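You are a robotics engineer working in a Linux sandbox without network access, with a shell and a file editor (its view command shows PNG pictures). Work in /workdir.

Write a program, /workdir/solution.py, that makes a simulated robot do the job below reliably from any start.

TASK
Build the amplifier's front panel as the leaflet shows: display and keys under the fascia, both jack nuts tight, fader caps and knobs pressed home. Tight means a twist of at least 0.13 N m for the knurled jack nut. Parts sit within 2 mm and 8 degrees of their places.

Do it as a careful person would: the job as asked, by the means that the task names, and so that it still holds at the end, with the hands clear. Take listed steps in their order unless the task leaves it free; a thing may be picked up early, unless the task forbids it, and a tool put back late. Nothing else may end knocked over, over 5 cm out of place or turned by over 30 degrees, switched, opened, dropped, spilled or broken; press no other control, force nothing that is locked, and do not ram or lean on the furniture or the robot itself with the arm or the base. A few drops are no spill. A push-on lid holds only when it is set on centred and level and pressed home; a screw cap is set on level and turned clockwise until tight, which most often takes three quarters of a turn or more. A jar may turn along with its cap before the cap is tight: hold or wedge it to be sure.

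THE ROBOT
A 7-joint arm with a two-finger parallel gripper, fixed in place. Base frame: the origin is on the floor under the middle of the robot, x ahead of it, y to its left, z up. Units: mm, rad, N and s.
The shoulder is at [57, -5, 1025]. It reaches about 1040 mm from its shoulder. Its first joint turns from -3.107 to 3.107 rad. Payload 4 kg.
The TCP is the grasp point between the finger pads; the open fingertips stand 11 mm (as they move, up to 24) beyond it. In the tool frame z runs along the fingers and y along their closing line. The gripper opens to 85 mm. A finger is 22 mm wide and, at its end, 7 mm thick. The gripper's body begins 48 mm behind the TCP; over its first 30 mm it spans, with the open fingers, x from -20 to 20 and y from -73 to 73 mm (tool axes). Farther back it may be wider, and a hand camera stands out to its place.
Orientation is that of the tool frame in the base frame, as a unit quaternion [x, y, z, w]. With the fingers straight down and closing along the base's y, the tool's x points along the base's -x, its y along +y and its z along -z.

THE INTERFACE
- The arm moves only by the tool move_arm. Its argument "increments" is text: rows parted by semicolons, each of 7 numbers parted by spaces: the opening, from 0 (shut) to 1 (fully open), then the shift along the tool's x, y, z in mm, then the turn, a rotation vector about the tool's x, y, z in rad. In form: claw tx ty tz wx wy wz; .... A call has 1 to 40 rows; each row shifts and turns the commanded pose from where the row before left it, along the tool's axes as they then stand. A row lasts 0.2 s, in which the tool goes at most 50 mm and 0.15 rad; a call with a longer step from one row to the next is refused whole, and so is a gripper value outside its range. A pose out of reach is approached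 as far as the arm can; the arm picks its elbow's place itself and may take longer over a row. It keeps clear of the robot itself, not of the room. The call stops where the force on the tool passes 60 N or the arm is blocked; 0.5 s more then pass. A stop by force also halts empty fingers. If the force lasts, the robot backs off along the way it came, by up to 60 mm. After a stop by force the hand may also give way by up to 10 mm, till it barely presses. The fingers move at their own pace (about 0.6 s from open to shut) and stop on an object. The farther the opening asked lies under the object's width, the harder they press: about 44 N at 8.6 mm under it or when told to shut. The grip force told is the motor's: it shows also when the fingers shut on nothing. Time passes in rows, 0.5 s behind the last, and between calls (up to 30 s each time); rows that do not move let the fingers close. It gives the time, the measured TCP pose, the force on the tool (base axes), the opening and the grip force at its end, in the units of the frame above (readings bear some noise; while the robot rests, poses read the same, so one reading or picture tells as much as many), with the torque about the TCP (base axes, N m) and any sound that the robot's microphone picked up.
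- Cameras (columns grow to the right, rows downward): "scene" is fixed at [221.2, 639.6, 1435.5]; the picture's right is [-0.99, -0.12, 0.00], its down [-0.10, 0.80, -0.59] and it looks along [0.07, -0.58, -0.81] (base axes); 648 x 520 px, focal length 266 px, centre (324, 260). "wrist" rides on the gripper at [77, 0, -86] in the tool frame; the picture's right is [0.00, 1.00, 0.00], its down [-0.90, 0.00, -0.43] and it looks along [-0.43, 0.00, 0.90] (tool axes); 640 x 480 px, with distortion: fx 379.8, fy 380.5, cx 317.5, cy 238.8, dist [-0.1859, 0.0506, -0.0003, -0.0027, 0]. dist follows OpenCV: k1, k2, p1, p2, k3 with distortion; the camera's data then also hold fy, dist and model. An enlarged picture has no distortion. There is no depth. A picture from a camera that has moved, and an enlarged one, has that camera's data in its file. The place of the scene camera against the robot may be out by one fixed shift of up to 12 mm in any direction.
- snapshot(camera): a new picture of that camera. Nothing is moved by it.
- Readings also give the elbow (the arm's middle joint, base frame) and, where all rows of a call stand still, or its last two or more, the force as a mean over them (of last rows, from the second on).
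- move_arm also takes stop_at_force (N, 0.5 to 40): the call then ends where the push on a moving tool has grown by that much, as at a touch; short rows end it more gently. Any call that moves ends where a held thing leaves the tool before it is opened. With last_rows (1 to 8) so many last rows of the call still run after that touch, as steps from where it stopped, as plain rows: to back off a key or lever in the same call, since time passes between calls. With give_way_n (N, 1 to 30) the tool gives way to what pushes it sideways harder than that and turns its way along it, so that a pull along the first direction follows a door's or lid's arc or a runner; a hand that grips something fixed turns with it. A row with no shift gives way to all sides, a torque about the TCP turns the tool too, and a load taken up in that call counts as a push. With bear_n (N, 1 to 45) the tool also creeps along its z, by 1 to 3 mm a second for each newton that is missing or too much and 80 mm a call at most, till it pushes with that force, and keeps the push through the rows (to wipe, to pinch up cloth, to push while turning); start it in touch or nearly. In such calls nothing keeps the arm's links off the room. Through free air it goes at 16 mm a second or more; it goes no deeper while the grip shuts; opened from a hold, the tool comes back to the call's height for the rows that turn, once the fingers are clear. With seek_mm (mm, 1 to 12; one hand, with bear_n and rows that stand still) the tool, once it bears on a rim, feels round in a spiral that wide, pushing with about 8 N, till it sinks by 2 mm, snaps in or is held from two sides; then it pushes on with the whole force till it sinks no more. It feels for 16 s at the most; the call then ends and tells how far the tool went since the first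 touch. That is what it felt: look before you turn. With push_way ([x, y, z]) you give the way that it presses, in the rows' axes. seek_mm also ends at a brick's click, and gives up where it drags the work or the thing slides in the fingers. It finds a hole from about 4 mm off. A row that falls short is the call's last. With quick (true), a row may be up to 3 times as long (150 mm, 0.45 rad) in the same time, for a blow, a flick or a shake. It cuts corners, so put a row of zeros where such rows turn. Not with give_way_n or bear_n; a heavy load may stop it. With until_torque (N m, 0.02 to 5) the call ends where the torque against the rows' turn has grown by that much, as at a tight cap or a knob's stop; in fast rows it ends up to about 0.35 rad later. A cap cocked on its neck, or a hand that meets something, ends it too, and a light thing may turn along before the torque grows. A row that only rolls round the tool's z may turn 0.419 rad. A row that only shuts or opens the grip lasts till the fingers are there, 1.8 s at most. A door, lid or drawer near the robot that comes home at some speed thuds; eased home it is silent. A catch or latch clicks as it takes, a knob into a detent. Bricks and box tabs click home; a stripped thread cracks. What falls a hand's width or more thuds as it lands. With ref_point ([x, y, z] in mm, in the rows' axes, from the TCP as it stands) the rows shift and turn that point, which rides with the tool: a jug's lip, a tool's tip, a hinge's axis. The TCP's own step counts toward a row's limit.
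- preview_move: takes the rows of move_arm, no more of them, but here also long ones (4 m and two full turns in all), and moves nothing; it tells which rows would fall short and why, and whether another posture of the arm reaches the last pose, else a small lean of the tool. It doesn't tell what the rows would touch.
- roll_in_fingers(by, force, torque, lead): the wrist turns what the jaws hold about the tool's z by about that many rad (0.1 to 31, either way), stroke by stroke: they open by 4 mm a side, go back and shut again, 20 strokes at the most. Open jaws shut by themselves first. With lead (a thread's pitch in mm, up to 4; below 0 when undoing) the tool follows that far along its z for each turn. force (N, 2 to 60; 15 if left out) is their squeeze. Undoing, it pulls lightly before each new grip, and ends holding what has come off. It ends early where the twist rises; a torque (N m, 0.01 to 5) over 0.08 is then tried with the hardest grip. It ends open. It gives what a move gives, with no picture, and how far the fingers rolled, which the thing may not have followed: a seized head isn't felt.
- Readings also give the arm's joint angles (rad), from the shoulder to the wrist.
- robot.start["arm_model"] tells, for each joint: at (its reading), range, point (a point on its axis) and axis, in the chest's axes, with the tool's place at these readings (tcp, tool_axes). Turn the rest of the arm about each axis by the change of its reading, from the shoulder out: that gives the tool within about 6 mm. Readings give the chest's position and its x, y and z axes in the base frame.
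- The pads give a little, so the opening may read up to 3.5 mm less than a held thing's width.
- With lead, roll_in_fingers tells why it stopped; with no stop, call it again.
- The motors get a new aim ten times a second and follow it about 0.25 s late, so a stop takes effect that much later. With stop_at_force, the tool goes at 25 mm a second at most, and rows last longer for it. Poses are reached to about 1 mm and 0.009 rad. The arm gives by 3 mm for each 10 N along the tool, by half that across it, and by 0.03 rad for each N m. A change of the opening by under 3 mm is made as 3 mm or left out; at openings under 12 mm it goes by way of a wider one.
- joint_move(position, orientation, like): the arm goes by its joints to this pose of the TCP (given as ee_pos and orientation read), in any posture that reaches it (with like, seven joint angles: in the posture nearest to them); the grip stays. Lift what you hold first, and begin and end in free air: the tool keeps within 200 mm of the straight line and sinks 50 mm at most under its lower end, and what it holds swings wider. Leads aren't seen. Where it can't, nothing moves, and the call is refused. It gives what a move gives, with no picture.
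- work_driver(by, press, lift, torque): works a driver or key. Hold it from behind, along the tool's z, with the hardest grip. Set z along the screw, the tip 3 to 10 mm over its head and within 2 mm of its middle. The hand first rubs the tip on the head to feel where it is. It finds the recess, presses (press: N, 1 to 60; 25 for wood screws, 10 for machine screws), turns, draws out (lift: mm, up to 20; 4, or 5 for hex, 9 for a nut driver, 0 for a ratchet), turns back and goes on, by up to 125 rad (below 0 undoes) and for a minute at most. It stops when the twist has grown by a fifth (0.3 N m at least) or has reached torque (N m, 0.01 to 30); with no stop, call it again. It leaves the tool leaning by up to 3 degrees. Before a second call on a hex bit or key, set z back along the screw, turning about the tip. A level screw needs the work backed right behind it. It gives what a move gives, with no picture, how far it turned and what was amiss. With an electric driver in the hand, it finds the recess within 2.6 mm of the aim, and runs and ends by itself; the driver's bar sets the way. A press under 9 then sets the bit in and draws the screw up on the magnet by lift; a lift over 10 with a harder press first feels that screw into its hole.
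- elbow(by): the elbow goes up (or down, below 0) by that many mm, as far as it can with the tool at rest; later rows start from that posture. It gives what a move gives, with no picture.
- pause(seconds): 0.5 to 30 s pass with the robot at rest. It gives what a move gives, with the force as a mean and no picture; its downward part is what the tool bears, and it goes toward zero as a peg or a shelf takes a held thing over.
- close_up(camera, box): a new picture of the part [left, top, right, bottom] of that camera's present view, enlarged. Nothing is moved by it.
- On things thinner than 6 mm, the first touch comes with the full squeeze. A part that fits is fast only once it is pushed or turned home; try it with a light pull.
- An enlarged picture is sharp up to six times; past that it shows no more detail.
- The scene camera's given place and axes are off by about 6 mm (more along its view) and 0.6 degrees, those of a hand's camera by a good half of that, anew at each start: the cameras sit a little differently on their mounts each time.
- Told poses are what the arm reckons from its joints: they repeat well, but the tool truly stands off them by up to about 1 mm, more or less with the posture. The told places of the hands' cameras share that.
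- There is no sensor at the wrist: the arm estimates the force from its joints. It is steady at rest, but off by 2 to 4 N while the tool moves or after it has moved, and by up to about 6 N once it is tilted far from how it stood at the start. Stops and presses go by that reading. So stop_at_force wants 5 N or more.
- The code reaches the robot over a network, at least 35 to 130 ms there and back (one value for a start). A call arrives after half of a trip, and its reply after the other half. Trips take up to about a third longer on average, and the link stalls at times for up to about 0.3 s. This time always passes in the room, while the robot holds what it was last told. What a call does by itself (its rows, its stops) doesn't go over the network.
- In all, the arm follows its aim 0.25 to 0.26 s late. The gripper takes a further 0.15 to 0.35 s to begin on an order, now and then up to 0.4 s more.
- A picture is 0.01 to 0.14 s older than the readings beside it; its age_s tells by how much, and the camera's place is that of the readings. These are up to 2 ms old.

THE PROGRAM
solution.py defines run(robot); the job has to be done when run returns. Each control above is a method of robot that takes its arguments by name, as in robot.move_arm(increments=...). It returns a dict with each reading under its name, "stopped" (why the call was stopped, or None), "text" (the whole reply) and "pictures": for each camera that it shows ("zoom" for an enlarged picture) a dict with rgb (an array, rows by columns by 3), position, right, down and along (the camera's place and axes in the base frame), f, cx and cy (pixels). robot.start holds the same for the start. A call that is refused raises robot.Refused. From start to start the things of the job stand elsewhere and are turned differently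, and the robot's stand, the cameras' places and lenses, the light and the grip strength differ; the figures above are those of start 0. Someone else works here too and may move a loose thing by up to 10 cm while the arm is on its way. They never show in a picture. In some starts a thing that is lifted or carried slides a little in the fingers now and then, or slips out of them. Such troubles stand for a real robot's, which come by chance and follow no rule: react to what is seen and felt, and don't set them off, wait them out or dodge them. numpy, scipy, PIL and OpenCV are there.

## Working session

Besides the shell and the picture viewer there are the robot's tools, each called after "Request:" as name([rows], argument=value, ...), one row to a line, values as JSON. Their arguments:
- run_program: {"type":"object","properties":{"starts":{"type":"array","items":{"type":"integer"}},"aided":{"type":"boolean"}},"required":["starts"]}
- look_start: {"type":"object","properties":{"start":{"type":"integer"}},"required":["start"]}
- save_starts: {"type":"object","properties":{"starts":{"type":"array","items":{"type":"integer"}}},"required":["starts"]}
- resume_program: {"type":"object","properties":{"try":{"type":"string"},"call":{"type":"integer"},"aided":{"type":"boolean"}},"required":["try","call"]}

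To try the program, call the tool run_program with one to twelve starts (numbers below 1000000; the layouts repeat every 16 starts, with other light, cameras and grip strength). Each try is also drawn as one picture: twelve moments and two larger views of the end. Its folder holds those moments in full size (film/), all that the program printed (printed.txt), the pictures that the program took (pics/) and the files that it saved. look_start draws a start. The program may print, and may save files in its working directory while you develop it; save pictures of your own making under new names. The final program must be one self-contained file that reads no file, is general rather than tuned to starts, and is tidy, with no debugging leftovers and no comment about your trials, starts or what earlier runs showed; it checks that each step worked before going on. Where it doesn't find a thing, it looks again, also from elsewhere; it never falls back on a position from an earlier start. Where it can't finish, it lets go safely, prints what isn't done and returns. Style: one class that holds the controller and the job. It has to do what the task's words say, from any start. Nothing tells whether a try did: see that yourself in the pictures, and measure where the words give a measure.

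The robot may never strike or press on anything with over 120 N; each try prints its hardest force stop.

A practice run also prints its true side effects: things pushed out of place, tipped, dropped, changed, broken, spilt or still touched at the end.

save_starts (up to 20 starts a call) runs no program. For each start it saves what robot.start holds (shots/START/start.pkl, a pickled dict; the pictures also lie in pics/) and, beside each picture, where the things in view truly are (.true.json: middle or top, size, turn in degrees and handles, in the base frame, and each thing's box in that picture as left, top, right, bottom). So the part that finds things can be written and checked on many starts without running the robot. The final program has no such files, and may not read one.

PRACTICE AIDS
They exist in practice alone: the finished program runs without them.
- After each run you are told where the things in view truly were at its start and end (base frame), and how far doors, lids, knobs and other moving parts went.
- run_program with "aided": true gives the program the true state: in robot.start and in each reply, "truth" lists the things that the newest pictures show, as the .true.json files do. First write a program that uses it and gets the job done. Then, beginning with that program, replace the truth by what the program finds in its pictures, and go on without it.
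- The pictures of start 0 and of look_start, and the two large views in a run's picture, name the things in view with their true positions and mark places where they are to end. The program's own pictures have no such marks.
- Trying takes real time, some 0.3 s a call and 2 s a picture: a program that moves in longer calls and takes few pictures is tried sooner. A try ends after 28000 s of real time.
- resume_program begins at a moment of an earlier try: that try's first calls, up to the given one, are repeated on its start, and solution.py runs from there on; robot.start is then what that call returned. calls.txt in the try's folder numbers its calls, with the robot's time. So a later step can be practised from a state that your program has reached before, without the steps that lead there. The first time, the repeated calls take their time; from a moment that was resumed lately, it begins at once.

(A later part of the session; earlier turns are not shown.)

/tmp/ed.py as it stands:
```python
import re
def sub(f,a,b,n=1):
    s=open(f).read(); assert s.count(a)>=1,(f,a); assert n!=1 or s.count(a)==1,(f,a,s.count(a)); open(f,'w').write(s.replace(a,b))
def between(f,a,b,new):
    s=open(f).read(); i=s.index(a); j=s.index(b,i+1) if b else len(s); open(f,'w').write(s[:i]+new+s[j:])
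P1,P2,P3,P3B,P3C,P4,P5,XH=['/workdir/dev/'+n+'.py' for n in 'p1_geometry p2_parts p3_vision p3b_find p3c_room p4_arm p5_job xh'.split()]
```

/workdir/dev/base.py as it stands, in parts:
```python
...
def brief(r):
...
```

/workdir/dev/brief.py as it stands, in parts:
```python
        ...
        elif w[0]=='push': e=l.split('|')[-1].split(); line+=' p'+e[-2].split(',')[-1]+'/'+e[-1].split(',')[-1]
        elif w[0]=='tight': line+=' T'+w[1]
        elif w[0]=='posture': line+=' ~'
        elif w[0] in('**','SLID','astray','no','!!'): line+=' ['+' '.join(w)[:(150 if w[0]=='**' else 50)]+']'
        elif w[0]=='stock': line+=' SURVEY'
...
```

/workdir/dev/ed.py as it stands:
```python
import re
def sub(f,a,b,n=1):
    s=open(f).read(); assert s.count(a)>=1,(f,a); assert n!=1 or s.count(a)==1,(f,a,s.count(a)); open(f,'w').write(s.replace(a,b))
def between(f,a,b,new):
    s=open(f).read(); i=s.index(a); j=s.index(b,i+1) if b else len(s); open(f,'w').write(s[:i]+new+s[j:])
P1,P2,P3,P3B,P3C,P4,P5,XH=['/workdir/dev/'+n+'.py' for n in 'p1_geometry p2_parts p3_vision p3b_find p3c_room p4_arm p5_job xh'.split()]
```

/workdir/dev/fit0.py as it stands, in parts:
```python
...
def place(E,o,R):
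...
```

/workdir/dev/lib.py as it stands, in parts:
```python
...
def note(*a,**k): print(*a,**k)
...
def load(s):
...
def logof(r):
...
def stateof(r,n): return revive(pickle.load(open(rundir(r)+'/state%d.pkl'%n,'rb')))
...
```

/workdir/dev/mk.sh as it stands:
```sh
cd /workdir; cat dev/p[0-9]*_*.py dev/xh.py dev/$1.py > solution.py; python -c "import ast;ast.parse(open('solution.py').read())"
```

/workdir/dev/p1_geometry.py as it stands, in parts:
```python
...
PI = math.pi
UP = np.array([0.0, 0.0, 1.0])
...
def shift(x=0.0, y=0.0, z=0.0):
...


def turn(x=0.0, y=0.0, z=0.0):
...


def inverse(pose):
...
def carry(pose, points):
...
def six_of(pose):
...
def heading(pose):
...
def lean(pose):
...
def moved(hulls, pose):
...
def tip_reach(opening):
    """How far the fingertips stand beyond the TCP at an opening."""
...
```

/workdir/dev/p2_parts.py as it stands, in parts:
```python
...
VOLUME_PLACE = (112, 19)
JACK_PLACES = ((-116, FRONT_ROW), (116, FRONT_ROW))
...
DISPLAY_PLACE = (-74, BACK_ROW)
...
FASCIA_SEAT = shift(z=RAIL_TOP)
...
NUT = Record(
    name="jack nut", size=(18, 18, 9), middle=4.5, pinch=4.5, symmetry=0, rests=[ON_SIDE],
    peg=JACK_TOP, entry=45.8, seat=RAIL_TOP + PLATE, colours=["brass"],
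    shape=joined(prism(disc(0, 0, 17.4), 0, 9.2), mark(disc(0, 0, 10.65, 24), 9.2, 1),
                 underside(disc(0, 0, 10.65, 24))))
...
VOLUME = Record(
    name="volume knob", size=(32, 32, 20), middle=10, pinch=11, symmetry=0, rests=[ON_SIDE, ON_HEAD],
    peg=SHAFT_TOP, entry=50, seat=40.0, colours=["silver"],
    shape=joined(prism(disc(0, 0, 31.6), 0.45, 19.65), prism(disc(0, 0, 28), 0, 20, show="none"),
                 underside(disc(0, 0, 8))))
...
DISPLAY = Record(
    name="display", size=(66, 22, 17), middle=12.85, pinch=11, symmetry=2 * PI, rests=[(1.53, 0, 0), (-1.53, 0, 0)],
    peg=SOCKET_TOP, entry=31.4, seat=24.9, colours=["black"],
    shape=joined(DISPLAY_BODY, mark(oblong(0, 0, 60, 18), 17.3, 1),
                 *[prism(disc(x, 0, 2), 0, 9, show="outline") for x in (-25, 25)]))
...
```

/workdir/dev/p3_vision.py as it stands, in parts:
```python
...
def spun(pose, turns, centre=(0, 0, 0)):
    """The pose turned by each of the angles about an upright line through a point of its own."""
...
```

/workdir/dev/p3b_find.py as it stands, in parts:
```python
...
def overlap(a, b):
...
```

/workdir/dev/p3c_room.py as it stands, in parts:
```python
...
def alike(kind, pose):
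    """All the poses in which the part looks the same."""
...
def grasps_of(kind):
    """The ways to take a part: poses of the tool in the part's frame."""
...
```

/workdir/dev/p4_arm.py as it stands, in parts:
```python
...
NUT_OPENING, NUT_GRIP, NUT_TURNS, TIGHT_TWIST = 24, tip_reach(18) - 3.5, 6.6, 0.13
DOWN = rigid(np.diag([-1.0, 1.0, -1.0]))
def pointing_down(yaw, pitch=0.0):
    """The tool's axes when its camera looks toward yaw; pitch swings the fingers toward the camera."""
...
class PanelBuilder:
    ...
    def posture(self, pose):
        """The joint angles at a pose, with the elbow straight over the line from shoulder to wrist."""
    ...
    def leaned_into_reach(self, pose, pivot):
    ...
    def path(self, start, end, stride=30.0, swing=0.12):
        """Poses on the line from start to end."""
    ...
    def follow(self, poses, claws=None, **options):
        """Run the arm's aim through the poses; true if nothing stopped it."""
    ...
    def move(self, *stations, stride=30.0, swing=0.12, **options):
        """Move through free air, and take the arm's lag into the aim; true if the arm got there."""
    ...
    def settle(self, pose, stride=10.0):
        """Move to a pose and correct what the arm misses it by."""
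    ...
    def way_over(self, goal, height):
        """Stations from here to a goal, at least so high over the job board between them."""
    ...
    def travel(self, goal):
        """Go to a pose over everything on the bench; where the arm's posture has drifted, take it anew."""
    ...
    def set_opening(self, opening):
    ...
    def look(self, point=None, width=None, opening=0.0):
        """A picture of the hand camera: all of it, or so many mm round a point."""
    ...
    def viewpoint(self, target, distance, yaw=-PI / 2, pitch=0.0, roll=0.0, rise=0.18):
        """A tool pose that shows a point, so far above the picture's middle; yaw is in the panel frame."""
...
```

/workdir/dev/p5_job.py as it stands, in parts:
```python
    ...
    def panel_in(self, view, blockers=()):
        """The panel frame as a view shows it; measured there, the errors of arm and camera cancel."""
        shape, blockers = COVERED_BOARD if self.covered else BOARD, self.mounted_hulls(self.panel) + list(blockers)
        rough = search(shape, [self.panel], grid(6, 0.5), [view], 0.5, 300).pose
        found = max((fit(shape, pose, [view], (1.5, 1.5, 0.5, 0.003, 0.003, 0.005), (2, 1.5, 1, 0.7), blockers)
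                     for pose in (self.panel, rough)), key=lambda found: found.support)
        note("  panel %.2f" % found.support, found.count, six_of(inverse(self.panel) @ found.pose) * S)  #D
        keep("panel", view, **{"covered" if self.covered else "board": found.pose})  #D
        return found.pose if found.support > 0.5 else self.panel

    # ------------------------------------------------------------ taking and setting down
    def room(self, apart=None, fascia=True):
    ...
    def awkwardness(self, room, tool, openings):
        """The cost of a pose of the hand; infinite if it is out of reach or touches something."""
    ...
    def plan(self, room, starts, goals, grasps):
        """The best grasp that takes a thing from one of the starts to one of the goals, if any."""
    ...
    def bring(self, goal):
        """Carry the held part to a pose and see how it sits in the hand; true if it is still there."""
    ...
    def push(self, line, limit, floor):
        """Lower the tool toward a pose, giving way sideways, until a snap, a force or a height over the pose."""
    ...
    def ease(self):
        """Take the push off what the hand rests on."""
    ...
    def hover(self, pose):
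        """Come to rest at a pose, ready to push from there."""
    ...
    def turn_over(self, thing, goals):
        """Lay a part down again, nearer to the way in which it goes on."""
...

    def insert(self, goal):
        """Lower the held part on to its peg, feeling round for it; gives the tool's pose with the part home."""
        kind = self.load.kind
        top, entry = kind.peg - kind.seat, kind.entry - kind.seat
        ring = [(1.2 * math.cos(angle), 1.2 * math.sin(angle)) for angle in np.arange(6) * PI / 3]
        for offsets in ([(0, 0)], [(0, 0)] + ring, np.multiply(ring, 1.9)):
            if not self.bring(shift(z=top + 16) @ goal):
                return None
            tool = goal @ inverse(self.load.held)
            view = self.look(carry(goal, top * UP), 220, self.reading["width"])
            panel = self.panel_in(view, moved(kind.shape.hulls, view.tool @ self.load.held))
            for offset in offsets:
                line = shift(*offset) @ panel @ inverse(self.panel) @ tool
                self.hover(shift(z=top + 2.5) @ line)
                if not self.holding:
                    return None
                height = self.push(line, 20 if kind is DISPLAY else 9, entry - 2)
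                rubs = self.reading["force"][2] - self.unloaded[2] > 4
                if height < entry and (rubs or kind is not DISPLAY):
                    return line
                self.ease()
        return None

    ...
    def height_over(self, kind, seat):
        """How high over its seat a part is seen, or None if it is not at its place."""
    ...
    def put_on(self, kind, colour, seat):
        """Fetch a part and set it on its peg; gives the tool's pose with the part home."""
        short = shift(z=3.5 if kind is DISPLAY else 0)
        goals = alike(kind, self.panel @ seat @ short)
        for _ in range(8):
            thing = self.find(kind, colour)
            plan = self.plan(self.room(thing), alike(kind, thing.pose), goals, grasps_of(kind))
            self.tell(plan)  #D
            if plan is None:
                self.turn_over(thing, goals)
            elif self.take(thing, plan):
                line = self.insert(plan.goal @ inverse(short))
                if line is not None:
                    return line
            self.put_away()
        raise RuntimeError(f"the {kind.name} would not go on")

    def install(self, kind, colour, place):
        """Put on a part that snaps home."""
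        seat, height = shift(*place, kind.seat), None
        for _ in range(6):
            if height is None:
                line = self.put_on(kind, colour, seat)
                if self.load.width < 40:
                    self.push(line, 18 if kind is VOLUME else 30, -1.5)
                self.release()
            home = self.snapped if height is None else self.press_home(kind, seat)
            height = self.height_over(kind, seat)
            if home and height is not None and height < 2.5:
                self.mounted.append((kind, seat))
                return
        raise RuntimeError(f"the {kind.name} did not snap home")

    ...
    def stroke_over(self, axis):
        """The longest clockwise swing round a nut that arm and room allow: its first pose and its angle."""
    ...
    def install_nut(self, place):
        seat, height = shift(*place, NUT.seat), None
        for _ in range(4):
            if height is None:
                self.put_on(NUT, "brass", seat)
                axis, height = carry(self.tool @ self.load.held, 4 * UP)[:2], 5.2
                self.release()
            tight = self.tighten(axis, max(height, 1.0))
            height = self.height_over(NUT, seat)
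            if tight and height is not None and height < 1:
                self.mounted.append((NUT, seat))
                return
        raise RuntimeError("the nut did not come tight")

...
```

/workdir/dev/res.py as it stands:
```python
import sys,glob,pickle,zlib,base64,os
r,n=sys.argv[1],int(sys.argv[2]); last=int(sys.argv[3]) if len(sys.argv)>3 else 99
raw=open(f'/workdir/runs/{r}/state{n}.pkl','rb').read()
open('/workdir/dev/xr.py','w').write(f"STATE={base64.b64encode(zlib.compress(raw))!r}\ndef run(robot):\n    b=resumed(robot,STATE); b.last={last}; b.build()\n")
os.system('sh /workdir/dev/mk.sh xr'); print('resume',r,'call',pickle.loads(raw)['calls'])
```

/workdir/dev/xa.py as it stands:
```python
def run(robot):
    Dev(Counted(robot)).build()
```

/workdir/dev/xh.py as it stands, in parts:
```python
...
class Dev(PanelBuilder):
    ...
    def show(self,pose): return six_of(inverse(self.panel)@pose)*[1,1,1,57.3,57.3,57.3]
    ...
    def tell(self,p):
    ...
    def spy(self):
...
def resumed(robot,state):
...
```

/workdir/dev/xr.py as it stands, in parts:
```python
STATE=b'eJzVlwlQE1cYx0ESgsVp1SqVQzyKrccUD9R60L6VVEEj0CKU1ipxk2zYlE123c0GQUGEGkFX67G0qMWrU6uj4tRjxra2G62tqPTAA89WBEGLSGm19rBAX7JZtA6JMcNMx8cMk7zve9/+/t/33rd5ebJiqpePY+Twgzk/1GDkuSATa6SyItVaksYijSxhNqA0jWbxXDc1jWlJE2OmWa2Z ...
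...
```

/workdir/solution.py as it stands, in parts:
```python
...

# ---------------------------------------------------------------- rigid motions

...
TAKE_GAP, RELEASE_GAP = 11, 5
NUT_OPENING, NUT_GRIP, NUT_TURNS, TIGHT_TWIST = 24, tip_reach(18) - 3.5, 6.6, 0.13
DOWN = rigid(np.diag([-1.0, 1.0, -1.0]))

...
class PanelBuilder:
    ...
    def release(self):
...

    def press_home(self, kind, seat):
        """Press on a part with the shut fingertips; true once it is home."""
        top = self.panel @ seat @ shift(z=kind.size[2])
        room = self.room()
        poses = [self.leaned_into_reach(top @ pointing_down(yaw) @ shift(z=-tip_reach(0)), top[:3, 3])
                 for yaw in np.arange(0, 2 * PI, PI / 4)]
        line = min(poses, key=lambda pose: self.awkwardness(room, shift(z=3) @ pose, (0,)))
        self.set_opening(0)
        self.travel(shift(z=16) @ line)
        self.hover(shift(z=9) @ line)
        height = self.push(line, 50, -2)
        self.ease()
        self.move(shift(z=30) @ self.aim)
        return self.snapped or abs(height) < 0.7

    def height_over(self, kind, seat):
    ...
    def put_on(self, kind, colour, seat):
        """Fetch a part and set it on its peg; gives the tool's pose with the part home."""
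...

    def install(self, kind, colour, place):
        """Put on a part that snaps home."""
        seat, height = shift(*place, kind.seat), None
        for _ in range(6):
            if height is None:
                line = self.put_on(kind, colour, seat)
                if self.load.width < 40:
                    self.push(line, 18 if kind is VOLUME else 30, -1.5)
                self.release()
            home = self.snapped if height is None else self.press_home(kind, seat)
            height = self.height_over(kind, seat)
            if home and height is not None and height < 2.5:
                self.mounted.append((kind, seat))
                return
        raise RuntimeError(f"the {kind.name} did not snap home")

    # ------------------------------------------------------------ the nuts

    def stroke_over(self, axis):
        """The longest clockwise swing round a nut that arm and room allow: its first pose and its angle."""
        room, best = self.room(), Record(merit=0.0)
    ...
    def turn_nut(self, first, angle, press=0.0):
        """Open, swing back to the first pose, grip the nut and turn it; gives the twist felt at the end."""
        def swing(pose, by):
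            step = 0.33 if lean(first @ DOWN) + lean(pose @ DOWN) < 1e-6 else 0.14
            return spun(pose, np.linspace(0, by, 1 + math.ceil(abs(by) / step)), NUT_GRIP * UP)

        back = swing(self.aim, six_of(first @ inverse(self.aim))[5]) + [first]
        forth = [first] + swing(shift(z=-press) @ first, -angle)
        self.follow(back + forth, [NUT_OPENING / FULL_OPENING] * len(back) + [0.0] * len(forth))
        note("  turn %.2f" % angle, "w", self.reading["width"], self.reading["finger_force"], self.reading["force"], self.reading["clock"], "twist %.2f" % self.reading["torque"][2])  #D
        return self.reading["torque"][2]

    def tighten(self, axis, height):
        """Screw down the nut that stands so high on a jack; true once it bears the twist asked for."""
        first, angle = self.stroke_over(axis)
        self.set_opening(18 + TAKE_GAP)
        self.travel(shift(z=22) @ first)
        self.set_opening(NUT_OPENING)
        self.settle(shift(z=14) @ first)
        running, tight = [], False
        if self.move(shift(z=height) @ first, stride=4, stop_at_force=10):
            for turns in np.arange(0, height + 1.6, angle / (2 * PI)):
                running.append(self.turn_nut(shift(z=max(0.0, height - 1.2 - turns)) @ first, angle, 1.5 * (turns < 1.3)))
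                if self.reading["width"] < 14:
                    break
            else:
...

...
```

```bash
cd /workdir && python - <<'E'
exec(open('/workdir/dev/ed.py').read())
sub(P5,"        return found.pose if found.support > 0.5 else self.panel\n",'''        if found.support < 0.48:
            return self.panel
        self.panel = shift(*found.pose[:2, 3], self.panel[2, 3]) @ turn(z=heading(found.pose))
        self.fascia = self.panel @ FASCIA_SEAT if self.covered else self.fascia
        return found.pose
''')
sub(P5,'''"""The panel frame as a view shows it; measured there, the errors of arm and camera cancel."""''','''"""Measure the panel frame anew in a view: the job board creeps, and the arm's errors vary by place."""''')
sub(P5,"    def insert(self, goal):","    def insert(self, seat):")
between(P5,"            if not self.bring(shift(z=top + 16)","                self.hover(shift(z=top + 2.5)",'''            if not self.bring(shift(z=top + 16) @ self.panel @ seat):
                return None
            view = self.look(carry(self.panel @ seat, top * UP), 220, self.reading["width"])
            panel = self.panel_in(view, moved(kind.shape.hulls, view.tool @ self.load.held))
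            for offset in offsets:
                line = shift(*offset) @ panel @ seat @ inverse(self.load.held)
''')
sub(P5,'''        goals = alike(kind, self.panel @ seat @ short)
        for _ in range(8):
''','''        for _ in range(8):
            goals = alike(kind, self.panel @ seat @ short)
''')
sub(P5,"self.insert(plan.goal @ inverse(short))","self.insert(inverse(self.panel) @ plan.goal @ inverse(short))")
sub(P5,"height < 2.5:","height < 3.5:")
sub(P5,"height is not None and height < 1:","height is not None and height < 2:")
E
for n in 9 15 16 17; do echo "-- t$n"; head -c 900 dev/t$n.py; done; ls dev/sv; ls runs/*/state0.pkl | tr '\n' ' '
```

```text
-- t9
exec(open('/workdir/dev/lib.py').read())
import sys
N={'display module':'display','knurled jack nut':'jack nut'}
for s in map(int,sys.argv[1:]):
    D=load(s); P=D['panel']; ims=[]
    f=[t for t in D['truth'] if t['name']=='fascia plate'][0]
    F=shift(*f['centre'][:2],749)@turn(z=math.radians(f['yaw']))
    covers=moved(prism(oblong(0,0,340,108),0,40).hulls,P)+moved(prism(oblong(-243,-218,94,40),0,11).hulls,P)+moved(prism(oblong(0,0,326,94),0,8).hulls,F)+moved(FASCIA.hulls,F)
    for v in D['views']:
        t0=time.time(); pl=plan_of(v,P,covers); T=things_in(v,pl,False); out=[]
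        for t in T:
            m=middle_of(t); c=min(D['truth'],key=lambda q:np.linalg.norm(m-q['centre']))
            d=np.linalg.norm(m-c['centre']); good=N.get(c['name'],c['name'])==t.kind.name and d<5
            out.append(f"{'' if good else '**'}{t.colour[:3]}-{t.kind.name[:3]}{'' if lean(t.pose)<.1 el-- t15
exec(open('/workdir/dev/lib.py').read())
import sys
def bench(s):
    D=load(s); b=Dev.__new__(Dev); b.panel=D['panel']; b.shoulder=np.array([60,0,1024.8]); b.loose=[]; b.mounted=[]; b.covered=False
    b.fascia=fascia_in(D['views'],rough_fascia(D['views'],b.panel)).pose
    for v in D['views']: b.take_stock(v)
    return b,D
if __name__=='__main__':
  for s in map(int,sys.argv[1:]):
    b,D=bench(s); print('=====',s); t0=time.time()
    t={t['name']:t for t in D['truth']}['display module']
    d=Record(kind=DISPLAY,colour='black',pose=shift(*t['centre'])@turn(z=math.radians(t['yaw']))@turn(x=math.radians(t['tilt']))@shift(z=-8.5))
    b.loose=[o for o in b.loose if np.linalg.norm(middle_of(o)-middle_of(d))>40 and o.merit>.3]
    print('display',t['tilt'],b.show(d.pose)); goal=b.panel@shift(*DISPLAY_PLACE,DISPLAY.seat)
    p=b.plan(b.room(d),[d.pose],[goal],grasps_of(DISPLAY)) or print('-- t16
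exec(open('/workdir/dev/lib.py').read())
rng=np.random.default_rng(1)
for s in (9,16,17,18,20,21,22,23):
    D=load(s); P=D['panel']; out=[]; t0=time.time()
    for v in D['cal']:
        G=shift(*rng.uniform(-12,12,2),rng.uniform(-8,8))@P@turn(z=rng.uniform(-.012,.012))
        f=board_in(v,G,18); out.append('%.2f/%.0f'%(f.support,np.linalg.norm((f.pose-P)[:3,3]))); v.cache={}
    v=D['views'][0]
    for k in range(3):
        G=shift(*rng.uniform(-40,40,2),rng.uniform(-12,12))@P@turn(z=rng.uniform(-.05,.05))
        f=board_in(v,board_in(v,G,54).pose,12); out.append('W%.2f/%.0f'%(f.support,np.linalg.norm((f.pose-P)[:3,3])))
    out.append('wrong %.2f'%max(fit(BOARD,P@shift(x,y),[v],(5,5,8,.008,.008,.02),(4,3,2,1.5,1)).support for x,y in((24,0),(-26,0),(30,0),(0,20))))
    f=fascia_in(D['views'],rough_fascia(D['views'],P))
    print(s,*out,'fas %.2f'%f.support,six_of(inverse(P)@f.pose)[-- t17
exec(open('/workdir/dev/lib.py').read())
D=dataset('display'); ims=[]
for i in range(0,len(D),3):
    V=[unpack(l) for l in D[i:i+3]]; t=[t for l in D[i:i+3] for t in l['truth'] if t['name']=='display module']
    t0=time.time(); f=display_in(V,D[i]['guess'])
    if not t: print(i,D[i]['run'],'%.2f'%f.support,'none there'); continue
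    t=t[0]; print(i,D[i]['run'],'%.2f'%f.support,carry(f.pose,8.5*UP)-t['centre'],'tilt %.1f'%math.degrees(lean(f.pose)),t.get('tilt'),'dyaw %.1f'%wrap(math.degrees(heading(f.pose))-t['yaw'],360),'%.1fs'%(time.time()-t0))
16.pkl
17.pkl
18.pkl
20.pkl
21.pkl
22.pkl
23.pkl
9.pkl
runs/014_start20/state0.pkl runs/014_start21/state0.pkl runs/014_start25/state0.pkl runs/016_start16/state0.pkl runs/016_start20/state0.pkl runs/016_start25/state0.pkl runs/017_start16/state0.pkl runs/017_start25/state0.pkl runs/017_start28/state0.pkl runs/020_start32/state0.pkl runs/020_start33/state0.pkl runs/020_start35/state0.pkl runs/020_start36/state0.pkl runs/020_start37/state0.pkl runs/020_start38/state0.pkl runs/020_start39/state0.pkl runs/020_start40/state0.pkl runs/020_start42/state0.pkl runs/020_start44/state0.pkl runs/020_start47/state0.pkl 
```

```bash
cd /workdir && cat > dev/t29.py <<'E'
exec(open('/workdir/dev/lib.py').read())
import sys
def chain(b,thing,seat):
    goals=alike(thing.kind,b.panel@seat)
    def take(t,p): return True
    def down(g): thing.pose=g
    b.take=take; b.set_down=down
    for k in range(5):
        p=b.plan(b.room(thing),alike(thing.kind,thing.pose),goals,grasps_of(thing.kind))
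        if p: b.tell(p); return
        try: b.turn_over(thing,goals)
        except RuntimeError as e: print('  !!',e); return
    print('  !! endless')
if __name__=='__main__':
  for d in sorted(glob.glob(f'/workdir/runs/{sys.argv[1]}*/state0.pkl')):
    r=d.split('/')[-2]; b=stateof(r,0); L=[l for l in logof(r) if l['tag']=='display']
    if not L: continue
    d=Record(kind=DISPLAY,colour='black',pose=L[0]['pose']); b.loose=[o for o in b.loose if not overlap(d,o)]; t=time.time()
    print(r,b.show(d.pose)); chain(b,d,shift(*DISPLAY_PLACE,DISPLAY.seat+3.5)); print('  %.0fs'%(time.time()-t))
E
python dev/t29.py 020
```

```text
020_start32 [ -99.22 -291.78    9.44  -15.68 -179.23   -4.98]
  plan 4.61 66 lean 0.64 0.91 roll -0.00 2.18 tip [-0.    0.4  10.41] to [ 309.35 -149.53   10.62]
  plan 2.01 66 lean 0.31 0.54 roll -2.06 -0.86 tip [-0.   -3.76 10.85] to [ 224.08 -207.09    0.65]
  plan 3.56 66 lean 0.77 0.09 roll -2.35 0.13 tip [ 0.    0.   11.01] to [-74.   22.   28.4]
  11s
020_start33 [-212.15 -257.22   -2.27   -1.22  -78.22  145.14]
  plan 1.34 66 lean 0.15 0.19 roll 0.38 0.24 tip [ 0.    1.53 10.38] to [ 222.09 -194.92    0.65]
  plan 2.49 66 lean 0.42 0.26 roll -2.27 0.33 tip [-0.   -6.86  6.42] to [-74.   22.   28.4]
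  6s
020_start35 [-311.06   93.63   -8.44   14.15   47.45  140.25]
  plan 1.55 66 lean 0.13 0.11 roll -0.69 0.66 tip [ 0.    5.   11.54] to [-273.91 -160.08    0.65]
  plan 5.51 66 lean 0.77 0.09 roll -2.82 0.32 tip [ 0.    8.97 11.79] to [-74.   22.   28.4]
  7s
020_start36 [-139.97 -282.29  -10.04   33.      2.36    8.38]
  plan 3.75 66 lean 0.14 1.12 roll -2.35 2.21 tip [-0.   -3.56 10.63] to [ 285.91 -189.92    0.65]
  plan 2.26 66 lean 0.59 0.09 roll -1.21 0.22 tip [-0.   -8.62  6.24] to [-74.   22.   28.4]
  6s
020_start37 [-325.24  -53.12    0.37   -0.33   -0.33   81.24]
  plan 0.29 22 lean 0.01 0.00 roll -0.41 -1.37 tip [0. 0. 7.] to [-74.   22.   28.4]
  0s
020_start39 [-149.64 -273.42   -4.48   -8.34   12.33  -27.33]
  plan 1.52 22 lean 0.26 0.00 roll -1.31 -1.27 tip [ 0.  0. 11.] to [-74.   22.   28.4]
  0s
020_start40 [-191.58 -274.12   -2.55    7.69   -8.62   43.12]
  plan 1.64 22 lean 0.26 0.44 roll -0.02 -0.85 tip [-1.69  0.    7.55] to [-74.   22.   28.4]
  0s
020_start42 [-319.75 -162.24    0.07   -0.35    1.11 -164.64]
  plan 0.38 22 lean 0.01 0.00 roll 1.77 -1.16 tip [0. 0. 7.] to [-74.   22.   28.4]
  0s
020_start44 [-265.33 -265.45   -5.93   -2.02   29.78 -121.77]
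  plan 3.10 22 lean 0.51 0.52 roll 0.81 1.03 tip [ 3.6   0.   11.02] to [-74.   22.   28.4]
  0s
020_start47 [-348.14  -74.77   -3.98    9.73  -12.74  -23.16]
  plan 3.06 22 lean 0.23 0.09 roll 0.18 1.97 tip [ 8.97  0.   10.22] to [-74.   22.   28.4]
  0s
```

```bash
cd /workdir && python - <<'E'
exec(open('/workdir/dev/lib.py').read())
print([(l['tag'],l['view']['call']) for l in logof('020_start36')[-16:]])
E
python dev/res.py 020_start36 17 >/dev/null; head -1 dev/xr.py > dev/x6.py; cat >> dev/x6.py <<'E'
def run(robot):
    b=resumed(robot,STATE); b.aim=b.tool; b.claw=1.0
    def say(tag):
        r=b.reading; note(tag,r['clock'],'tz %.2f'%r['torque'][2],r['force'],r['ee_pos'],r['width'],(r['stopped'] or '')[:60])
    # elbow
    for x,y in ((-260,-225),(260,-225)):
        b.move(*b.way_over(b.viewpoint(carry(b.panel,(x,y,0)),300,pitch=.15),125))
        note('before',b.reading['clock'],b.reading['joint angles'],b.reading['elbow'],b.reading['ee_pos'],np.array(b.posture(b.tool)))
        try:
            b.reading=b.robot.elbow(by=200); note('after',b.reading['clock'],b.reading['joint angles'],b.reading['elbow'],b.reading['ee_pos'],b.reading['stopped'])
            b.follow([b.aim]); note('then',b.reading['joint angles'],b.reading['ee_pos'],b.aim[:3,3])
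        except robot.Refused as e: note('refused',e)
    # volume knob
    seat=shift(*VOLUME_PLACE,VOLUME.seat); b.height_over(VOLUME,seat)
    top=b.panel@seat@shift(z=20); room=b.room()
    poses=[b.leaned_into_reach(top@pointing_down(yaw)@shift(z=-tip_reach(0)),top[:3,3]) for yaw in np.arange(0,2*PI,PI/4)]
    line=min(poses,key=lambda pose:b.awkwardness(room,shift(z=3)@pose,(0,)))
    b.set_opening(0); b.travel(shift(z=16)@line); note('line',line[:3,3],lean(line@DOWN))
    for pre,n,rows in ((4,25,5),(4,45,10),(15,25,10),(15,40,10)):
        b.hover(shift(z=9)@line); say('hover'); b.push(line,pre,-2)
        b.follow([b.aim]*rows,bear_n=n,push_way=(-b.aim[2,:3]).tolist()); say('bear %d snap %d'%(n,b.snapped))
        note([l for l in b.reading['text'].split('\n') if l.split(':')[0] not in('clock','ee_pos','orientation','force','torque','width','finger_force','joint angles','elbow','chest position','chest axes')])
        b.follow([b.aim]); say('still')
        b.aim=b.tool; b.follow(b.path(b.aim,shift(z=60)@b.aim,10)); say('up60'); b.aim=b.tool
    b.hover(shift(z=9)@line); b.push(line,33,-2); b.follow([shift(z=-18)@b.aim]); say('big snap %d'%b.snapped); b.ease(); b.move(shift(z=30)@b.aim)
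    b.height_over(VOLUME,seat)
    # nut
    seat=shift(*JACK_PLACES[0],NUT.seat); b.mounted=[m for m in b.mounted if m[0] is not NUT]; b.height_over(NUT,seat)
    first,angle=b.stroke_over((b.panel@seat)[:2,3])
    b.set_opening(29); b.travel(shift(z=22)@first); b.set_opening(NUT_OPENING); b.settle(shift(z=14)@first); b.move(first,stride=4,stop_at_force=10)
    def swing(pose,by,step): return spun(pose,np.linspace(0,by,1+math.ceil(abs(by)/step)),NUT_GRIP*UP)[1:]
    def back(claw):
        rows=swing(b.aim,six_of(first@inverse(b.aim))[5]+1e-6,.33)+[first]
        b.follow(rows+[first],[NUT_OPENING/85]*len(rows)+[claw])
    for k in range(4):
        back(0.0); b.follow(swing(first,-1.9+.1*k,.33)); t=[b.reading['torque'][2]]
        for s in (.5,.5,2): b.reading=b.robot.pause(seconds=s); t.append(b.reading['torque'][2])
        b.set_opening(NUT_OPENING); t.append(b.reading['torque'][2]); note('decay',t)
    for step in (.33,.1):
      for claw,lims in ((0.0,(.25,.25,.35,.35,.45,.45,.6,.6)),(NUT_OPENING/85,(.2,.2,.25,.25,.3,.3))):
        for lim in lims:
            back(claw); t0=b.reading['torque'][2]; b.follow(swing(first,-1.3,step),until_torque=lim); note('step',step,'claw %.1f'%claw,'lim',lim,t0,b.reading['torque'][2],(b.reading['stopped'] or '')[:18])
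        b.spy()
    back(NUT_OPENING/85); b.move(shift(z=35)@b.aim,stride=10)
E
sh dev/mk.sh x6
```

```text
[('close', 676), ('take', 678), ('held', 685), ('panel', 686), ('panel', 711), ('check', 711), ('panel', 736), ('check', 736), ('panel', 759), ('check', 759), ('panel', 783), ('check', 783), ('panel', 808), ('check', 808), ('panel', 829), ('check', 829)]
```

Request:
resume_program(try="020_start36", call=711, aided=true)

```text
start 36: the program ran to its end; ended at 1547 s after 177 calls; force stops 0; side effects: none; picture: runs/021_start36/film.png
truly, at the start (base frame, mm): fascia plate middle [581.0, 187.0, 766.0], turned -47.0 degrees; display module middle [370.0, 185.0, 747.0], turned -39.0 degrees; key cap middle [480.0, 517.0, 758.0], turned -52.0 degrees; key cap middle [514.0, 480.0, 758.0], turned -47.0 degrees; key cap middle [548.0, 443.0, 758.0], turned -42.0 degrees; key cap middle [457.0, 461.0, 758.0], turned -52.0 degrees; key cap middle [492.0, 406.0, 758.0], turned 148.0 degrees; knurled jack nut middle [385.0, 414.0, 753.0], turned -47.0 degrees; knurled jack nut middle [429.0, 367.0, 753.0], turned -47.0 degrees; fader cap middle [436.0, 203.0, 756.0], turned -51.0 degrees; fader cap middle [474.0, 163.0, 756.0], turned -47.0 degrees; fader cap middle [511.0, 123.0, 756.0], turned -43.0 degrees; fader cap middle [548.0, 82.0, 756.0], turned -51.0 degrees; fader cap middle [566.0, 48.0, 756.0], turned -157.0 degrees; tone knob middle [789.0, 73.0, 758.0], turned -47.0 degrees; tone knob middle [830.0, -2.0, 758.0], turned 22.0 degrees
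truly, at the end (base frame, mm): fascia plate middle [677.0, 276.0, 802.0], turned -47.0 degrees; display module middle [643.0, 345.0, 783.0], turned -47.0 degrees; key cap middle [609.0, 382.0, 787.0], turned 132.0 degrees; key cap middle [605.0, 321.0, 787.0], turned -138.0 degrees; key cap middle [623.0, 302.0, 787.0], turned -48.0 degrees; knurled jack nut middle [740.0, 176.0, 792.0], turned -105.0 degrees; knurled jack nut middle [582.0, 346.0, 792.0], turned -74.0 degrees; fader cap middle [746.0, 243.0, 796.0], turned -47.0 degrees; fader cap middle [724.0, 255.0, 796.0], turned -48.0 degrees; fader cap middle [679.0, 312.0, 796.0], turned -48.0 degrees; fader cap middle [702.0, 268.0, 796.0], turned -48.0 degrees; fader cap middle [690.0, 289.0, 796.0], turned 133.0 degrees; tone knob middle [679.0, 242.0, 799.0], turned -47.0 degrees; tone knob middle [699.0, 220.0, 799.0], turned 8.0 degrees; tone knob middle [719.0, 198.0, 799.0], turned -61.0 degrees; volume knob middle [767.0, 207.0, 800.0], turned -96.0 degrees
```

```bash
cd /workdir; awk '/push/{n=split($0,a,"|"); print "  push.." a[n-1] "|" a[n]; next}{print}' runs/021_start36/notes.txt | cut -c1-260
```

```text
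before 1263.5 [0.778, 0.218, -0.117, 1.96, 0.066, 0.82, -0.19] [127.9, 60.3, 1435.9] [314.8, 298.0, 950.8] [ 0.88  0.21  0.    1.97  0.03  0.82 -0.16]
after 1264.3 [0.778, 0.218, -0.117, 1.96, 0.065, 0.822, -0.188] [127.9, 60.3, 1435.9] [314.7, 298.0, 950.9] None
then [0.778, 0.218, -0.117, 1.96, 0.065, 0.822, -0.188] [314.8, 298.0, 950.9] [314.88 298.14 950.7 ]
before 1269.7 [-0.168, 0.723, 0.077, 1.114, -0.18, 1.225, 1.014] [333.9, -52.0, 1340.0] [664.3, -87.3, 951.6] [-0.2   0.72  0.    1.11 -0.13  1.22  0.98]
after 1270.6 [-0.168, 0.723, 0.077, 1.114, -0.18, 1.225, 1.012] [333.9, -52.0, 1340.0] [664.1, -87.1, 951.8] None
then [-0.168, 0.723, 0.077, 1.114, -0.18, 1.225, 1.012] [664.1, -87.1, 951.7] [664.43 -87.04 951.26]
  panel 0.98 60 [-0.55  0.64  0.22 -0.62 -0.82  1.98]
  check 0.64 [ 0.01 -0.03  0.81  0.62  0.56  0.08]
line [764.52 205.94 833.03] 0.08999999999988119
hover 1282.8 tz -0.06 [-1.7, 0.9, 0.9] [764.5, 205.7, 842.1] 0.0 
  push.. -0.6,0.4,3.5 F0,0,2 | -0.5,0.4,3.5 F-1,-1,6
bear 25 snap 0 1289.2 tz 0.01 [-10.4, -1.2, 23.3] [764.5, 207.3, 835.9] 0.0 
['mean force: [-8.94, -0.64, 19.47]', "joints allow a turn about the tool's z of: [5.236, -1.047]"]
still 1289.9 tz 0.01 [-10.4, -1.1, 23.4] [764.5, 207.3, 835.9] 0.0 
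up60 1291.8 tz 0.08 [-0.5, 1.7, -0.6] [764.2, 206.7, 876.5] 0.0 
hover 1295.4 tz 0.00 [-1.4, 1.4, -0.4] [764.9, 205.6, 842.1] 0.0 
  push.. -0.2,0.6,3.5 F0,-1,3 | -0.1,0.5,3.5 F-0,-1,5
bear 45 snap 1 1302.6 tz 0.12 [-21.9, -5.0, 45.1] [764.4, 206.9, 834.6] 0.0 
['mean force: [-16.44, -3.22, 33.29]', "joints allow a turn about the tool's z of: [5.236, -1.047]", 'heard: snap']
still 1303.4 tz 0.12 [-21.7, -4.9, 45.1] [764.4, 206.9, 834.6] 0.0 
up60 1305.3 tz 0.01 [0.3, 0.4, 0.5] [764.9, 205.7, 855.5] 0.0 
hover 1308.4 tz 0.13 [-0.8, 0.0, -0.6] [764.7, 206.7, 842.4] 0.0 
  push.. -0.0,-0.1,2.4 F-1,-2,15 | -0.0,-0.1,2.3 F-2,-3,17
bear 25 snap 0 1319.2 tz 0.04 [-8.2, -1.9, 25.5] [764.4, 205.9, 835.2] 0.0 
['mean force: [-7.48, -1.63, 23.83]', "joints allow a turn about the tool's z of: [5.236, -1.047]"]
still 1320.0 tz 0.02 [-8.1, -1.8, 25.6] [764.5, 205.9, 835.2] 0.0 
up60 1321.9 tz -0.01 [-1.9, 2.0, 0.2] [764.6, 206.9, 872.9] 0.0 
hover 1323.2 tz 0.11 [-2.2, 0.0, 0.6] [764.5, 205.6, 842.7] 0.0 
  push.. -0.2,0.2,2.3 F-3,-2,15 | -0.3,0.1,2.3 F-2,-2,16
bear 40 snap 0 1334.2 tz -0.01 [-15.9, -3.3, 40.5] [764.4, 206.1, 834.9] 0.0 
['mean force: [-14.15, -2.85, 35.96]', "joints allow a turn about the tool's z of: [5.236, -1.047]"]
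still 1334.9 tz -0.01 [-15.8, -3.4, 40.4] [764.5, 206.1, 834.9] 0.0 
up60 1337.4 tz -0.14 [-0.6, 0.2, 1.5] [764.0, 206.9, 860.9] 0.0 
  push.. -0.5,0.1,2.1 F-3,-6,32 | -0.5,0.0,2.1 F-1,-3,33
  ** call 750 move_arm stopped in row 1: the arm was blocked; the commanded pose is now the measured one w 0.0 [763.9, 205.8, 835.4]
big snap 0 1352.9 tz 0.16 [-4.2, 0.0, 5.8] [763.9, 205.8, 835.4] 0.0 stopped in row 1: the arm was blocked; the commanded pose is
  panel 0.98 58 [ 0.49  0.66  0.23 -0.46 -0.82  0.95]
  check 0.67 [ 0.04  0.04  0.15 -0.58  0.46 -0.09]
  panel 0.94 58 [ 0.28 -2.38  0.18 -0.69  0.61  1.33]
  check 0.80 [-0.    0.02 -1.21  0.46  0.04  0.01]
  stroke 2.28 lean 0.00 roll 1.12
decay [0.08, -0.08, -0.15, -0.22, -0.13]
decay [0.18, 0.1, 0.11, 0.13, -0.02]
decay [0.05, 0.07, -0.11, -0.17, 0.03]
decay [0.18, 0.12, 0.17, 0.01, 0.2]
step 0.33 claw 0.0 lim 0.25 0.02 -0.24 stopped in row 4: 
step 0.33 claw 0.0 lim 0.25 0.18 -0.1 stopped in row 4: 
step 0.33 claw 0.0 lim 0.35 -0.12 -0.1 stopped in row 3: 
step 0.33 claw 0.0 lim 0.35 -0.02 0.12 
step 0.33 claw 0.0 lim 0.45 0.04 0.23 
step 0.33 claw 0.0 lim 0.45 -0.08 0.02 
step 0.33 claw 0.0 lim 0.6 0.01 0.09 
step 0.33 claw 0.0 lim 0.6 0.19 0.42 
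  spy (-76.0, 792.0)
step 0.33 claw 0.3 lim 0.2 0.01 0.09 
step 0.33 claw 0.3 lim 0.2 0.04 -0.05 
step 0.33 claw 0.3 lim 0.25 0.07 -0.04 
step 0.33 claw 0.3 lim 0.25 0.02 0.34 
step 0.33 claw 0.3 lim 0.3 0.14 -0.03 
step 0.33 claw 0.3 lim 0.3 -0.13 -0.05 
  spy (-76.0, 792.0)
step 0.1 claw 0.0 lim 0.25 -0.19 0.03 stopped in row 3: 
step 0.1 claw 0.0 lim 0.25 -0.07 -0.07 stopped in row 3: 
step 0.1 claw 0.0 lim 0.35 -0.13 -0.09 stopped in row 3: 
step 0.1 claw 0.0 lim 0.35 0.02 -0.2 stopped in row 4: 
step 0.1 claw 0.0 lim 0.45 0.14 0.27 
step 0.1 claw 0.0 lim 0.45 0.04 0.17 
step 0.1 claw 0.0 lim 0.6 -0.3 0.44 
step 0.1 claw 0.0 lim 0.6 -0.18 0.16 
  spy (-74.0, 792.0)
step 0.1 claw 0.3 lim 0.2 -0.03 0.03 stopped in row 11:
step 0.1 claw 0.3 lim 0.2 0.05 0.12 
step 0.1 claw 0.3 lim 0.25 0.12 -0.03 
step 0.1 claw 0.3 lim 0.25 0.21 0.11 
step 0.1 claw 0.3 lim 0.3 -0.01 0.19 
step 0.1 claw 0.3 lim 0.3 0.07 -0.06 
  spy (-74.0, 792.0)
```

```bash
cd /workdir && awk '$1>=748 && $1<=751' runs/021_start36/joints.txt | cut -d' ' -f1,2,11-; python - <<'E'
exec(open('/workdir/dev/ed.py').read())
sub(P4,"NUT_OPENING, NUT_GRIP, NUT_TURNS, TIGHT_TWIST = 24, tip_reach(18) - 3.5, 6.6, 0.13\n","NUT_OPENING, NUT_GRIP = 24, tip_reach(18) - 3.5\nTIGHT_TWIST, TWIST_DOUBT = 0.13, 0.09\nHARDEST_PRESS = 53.0\n")
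sub(P5,'''        height = self.push(line, 50, -2)
        self.ease()
        self.move(shift(z=30) @ self.aim)
        return self.snapped or abs(height) < 0.7
''','''        self.push(line, 32, -3)
        force = self.reading["force"][2] - self.unloaded[2]
        if force > 30 and not self.snapped:
            self.follow([shift(*(self.aim - self.tool)[:3, 3] * (HARDEST_PRESS / force - 1)) @ self.aim])
            note("  hard", self.reading["force"], self.snapped)  #D
        self.ease()
        self.move(shift(z=30) @ self.aim)
        return self.snapped
''')
between(P5,"    def install(self","    # -------",'''    def install(self, kind, colour, place):
        """Put on a part that snaps home; one that lies on its seat after two hard presses is home too."""
        seat, height, presses = shift(*place, kind.seat), None, 0
        for _ in range(7):
            if height is None:
                line = self.put_on(kind, colour, seat)
                if self.load.width < 40:
                    self.push(line, 18 if kind is VOLUME else 30, -1.5)
                self.release()
                presses = 0
            else:
                self.press(kind, seat)
                presses += 1
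            height = self.height_over(kind, seat)
            if height is not None and (self.snapped and height < 3.5 or presses > 1 and height < 1.5):
                self.mounted.append((kind, seat))
                return
        raise RuntimeError(f"the {kind.name} did not snap home")

''')
sub(P5,'''    def press_home(self, kind, seat):
        """Press on a part with the shut fingertips; true once it is home."""''','''    def press(self, kind, seat):
        """Press on a part with the shut fingertips until it snaps."""''')
sub(P5,'''        self.move(shift(z=30) @ self.aim)
        return self.snapped
''','''        self.move(shift(z=30) @ self.aim)
''')
sub(P5,"grip the nut and turn it; gives the twist felt at the end.","grip the nut and turn it.")
sub(P5,'''        return self.reading["torque"][2]
''','''
    def bears_twist(self, first):
        """Whether the nut withstands a slow turn with more than the twist asked for."""
        self.turn_nut(first, 0.0)
        turned = self.follow(spun(first, -0.1 * np.arange(1, 7), NUT_GRIP * UP), until_torque=TIGHT_TWIST + TWIST_DOUBT)
        note("  tight", (self.reading["stopped"] or "no")[:17].replace("stopped in row ", ""))  #D
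        return not turned
''')
between(P5,"        running, tight = [], False","        self.set_opening(NUT_OPENING)\n        self.move(shift(z=35)",'''        tight = False
        if self.move(shift(z=height) @ first, stride=4, stop_at_force=10):
            for turns in np.arange(0, height + 3, angle / (2 * PI)):
                self.turn_nut(shift(z=max(0.0, height - 1.2 - turns)) @ first, angle, 1.5 * (turns < 1.3))
                tight = turns > height + 0.7 and self.bears_twist(first) and self.bears_twist(first)
                if tight or self.reading["width"] < 14:
                    break
            self.spy()  #D
            # The wrist springs back from a stop, so the last strokes run on until the pads slip.
            for _ in range(3):
                self.turn_nut(first, angle)
            self.spy()  #D
''')
sub('/workdir/dev/brief.py',"elif w[0]=='tight': line+=' T'+w[1]","elif w[0]=='tight': line+=' T'+w[1]\n        elif w[0]=='hard': line+=' [HARD '+w[-1]+']'\n        elif w[0]=='spy': line+=' '+''.join(w[1:])")
E
sh dev/mk.sh xa; sed -n '/def press(/,/def height_over/p' solution.py
```

```text
748 1350.7 764.3 206.4 835.1 0.0 -7.7 -1.0 33.3
749 1351.6 764.2 206.3 835.1 0.0 -4.3 -0.4 34.7
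750 1352.9 763.9 205.8 835.4 0.0 -4.2 0.0 5.8
751 1353.6 763.9 205.9 835.4 0.0 -4.3 0.2 5.0
    def press(self, kind, seat):
        """Press on a part with the shut fingertips until it snaps."""
        top = self.panel @ seat @ shift(z=kind.size[2])
        room = self.room()
        poses = [self.leaned_into_reach(top @ pointing_down(yaw) @ shift(z=-tip_reach(0)), top[:3, 3])
                 for yaw in np.arange(0, 2 * PI, PI / 4)]
        line = min(poses, key=lambda pose: self.awkwardness(room, shift(z=3) @ pose, (0,)))
        self.set_opening(0)
        self.travel(shift(z=16) @ line)
        self.hover(shift(z=9) @ line)
        self.push(line, 32, -3)
        force = self.reading["force"][2] - self.unloaded[2]
        if force > 30 and not self.snapped:
            self.follow([shift(*(self.aim - self.tool)[:3, 3] * (HARDEST_PRESS / force - 1)) @ self.aim])
            note("  hard", self.reading["force"], self.snapped)  #D
        self.ease()
        self.move(shift(z=30) @ self.aim)

    def height_over(self, kind, seat):
```

```bash
cd /workdir && wc -l dev/p*.py dev/xh.py dev/xa.py solution.py && cat dev/mk.sh && python -c "import ast;ast.parse(open('solution.py').read())"
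```

```text
   177 dev/p1_geometry.py
   106 dev/p2_parts.py
   256 dev/p3_vision.py
   249 dev/p3b_find.py
    81 dev/p3c_room.py
   230 dev/p4_arm.py
   570 dev/p5_job.py
    58 dev/xh.py
     2 dev/xa.py
  1729 solution.py
  3458 total
cd /workdir; cat dev/p[0-9]*_*.py dev/xh.py dev/$1.py > solution.py; python -c "import ast;ast.parse(open('solution.py').read())"
```

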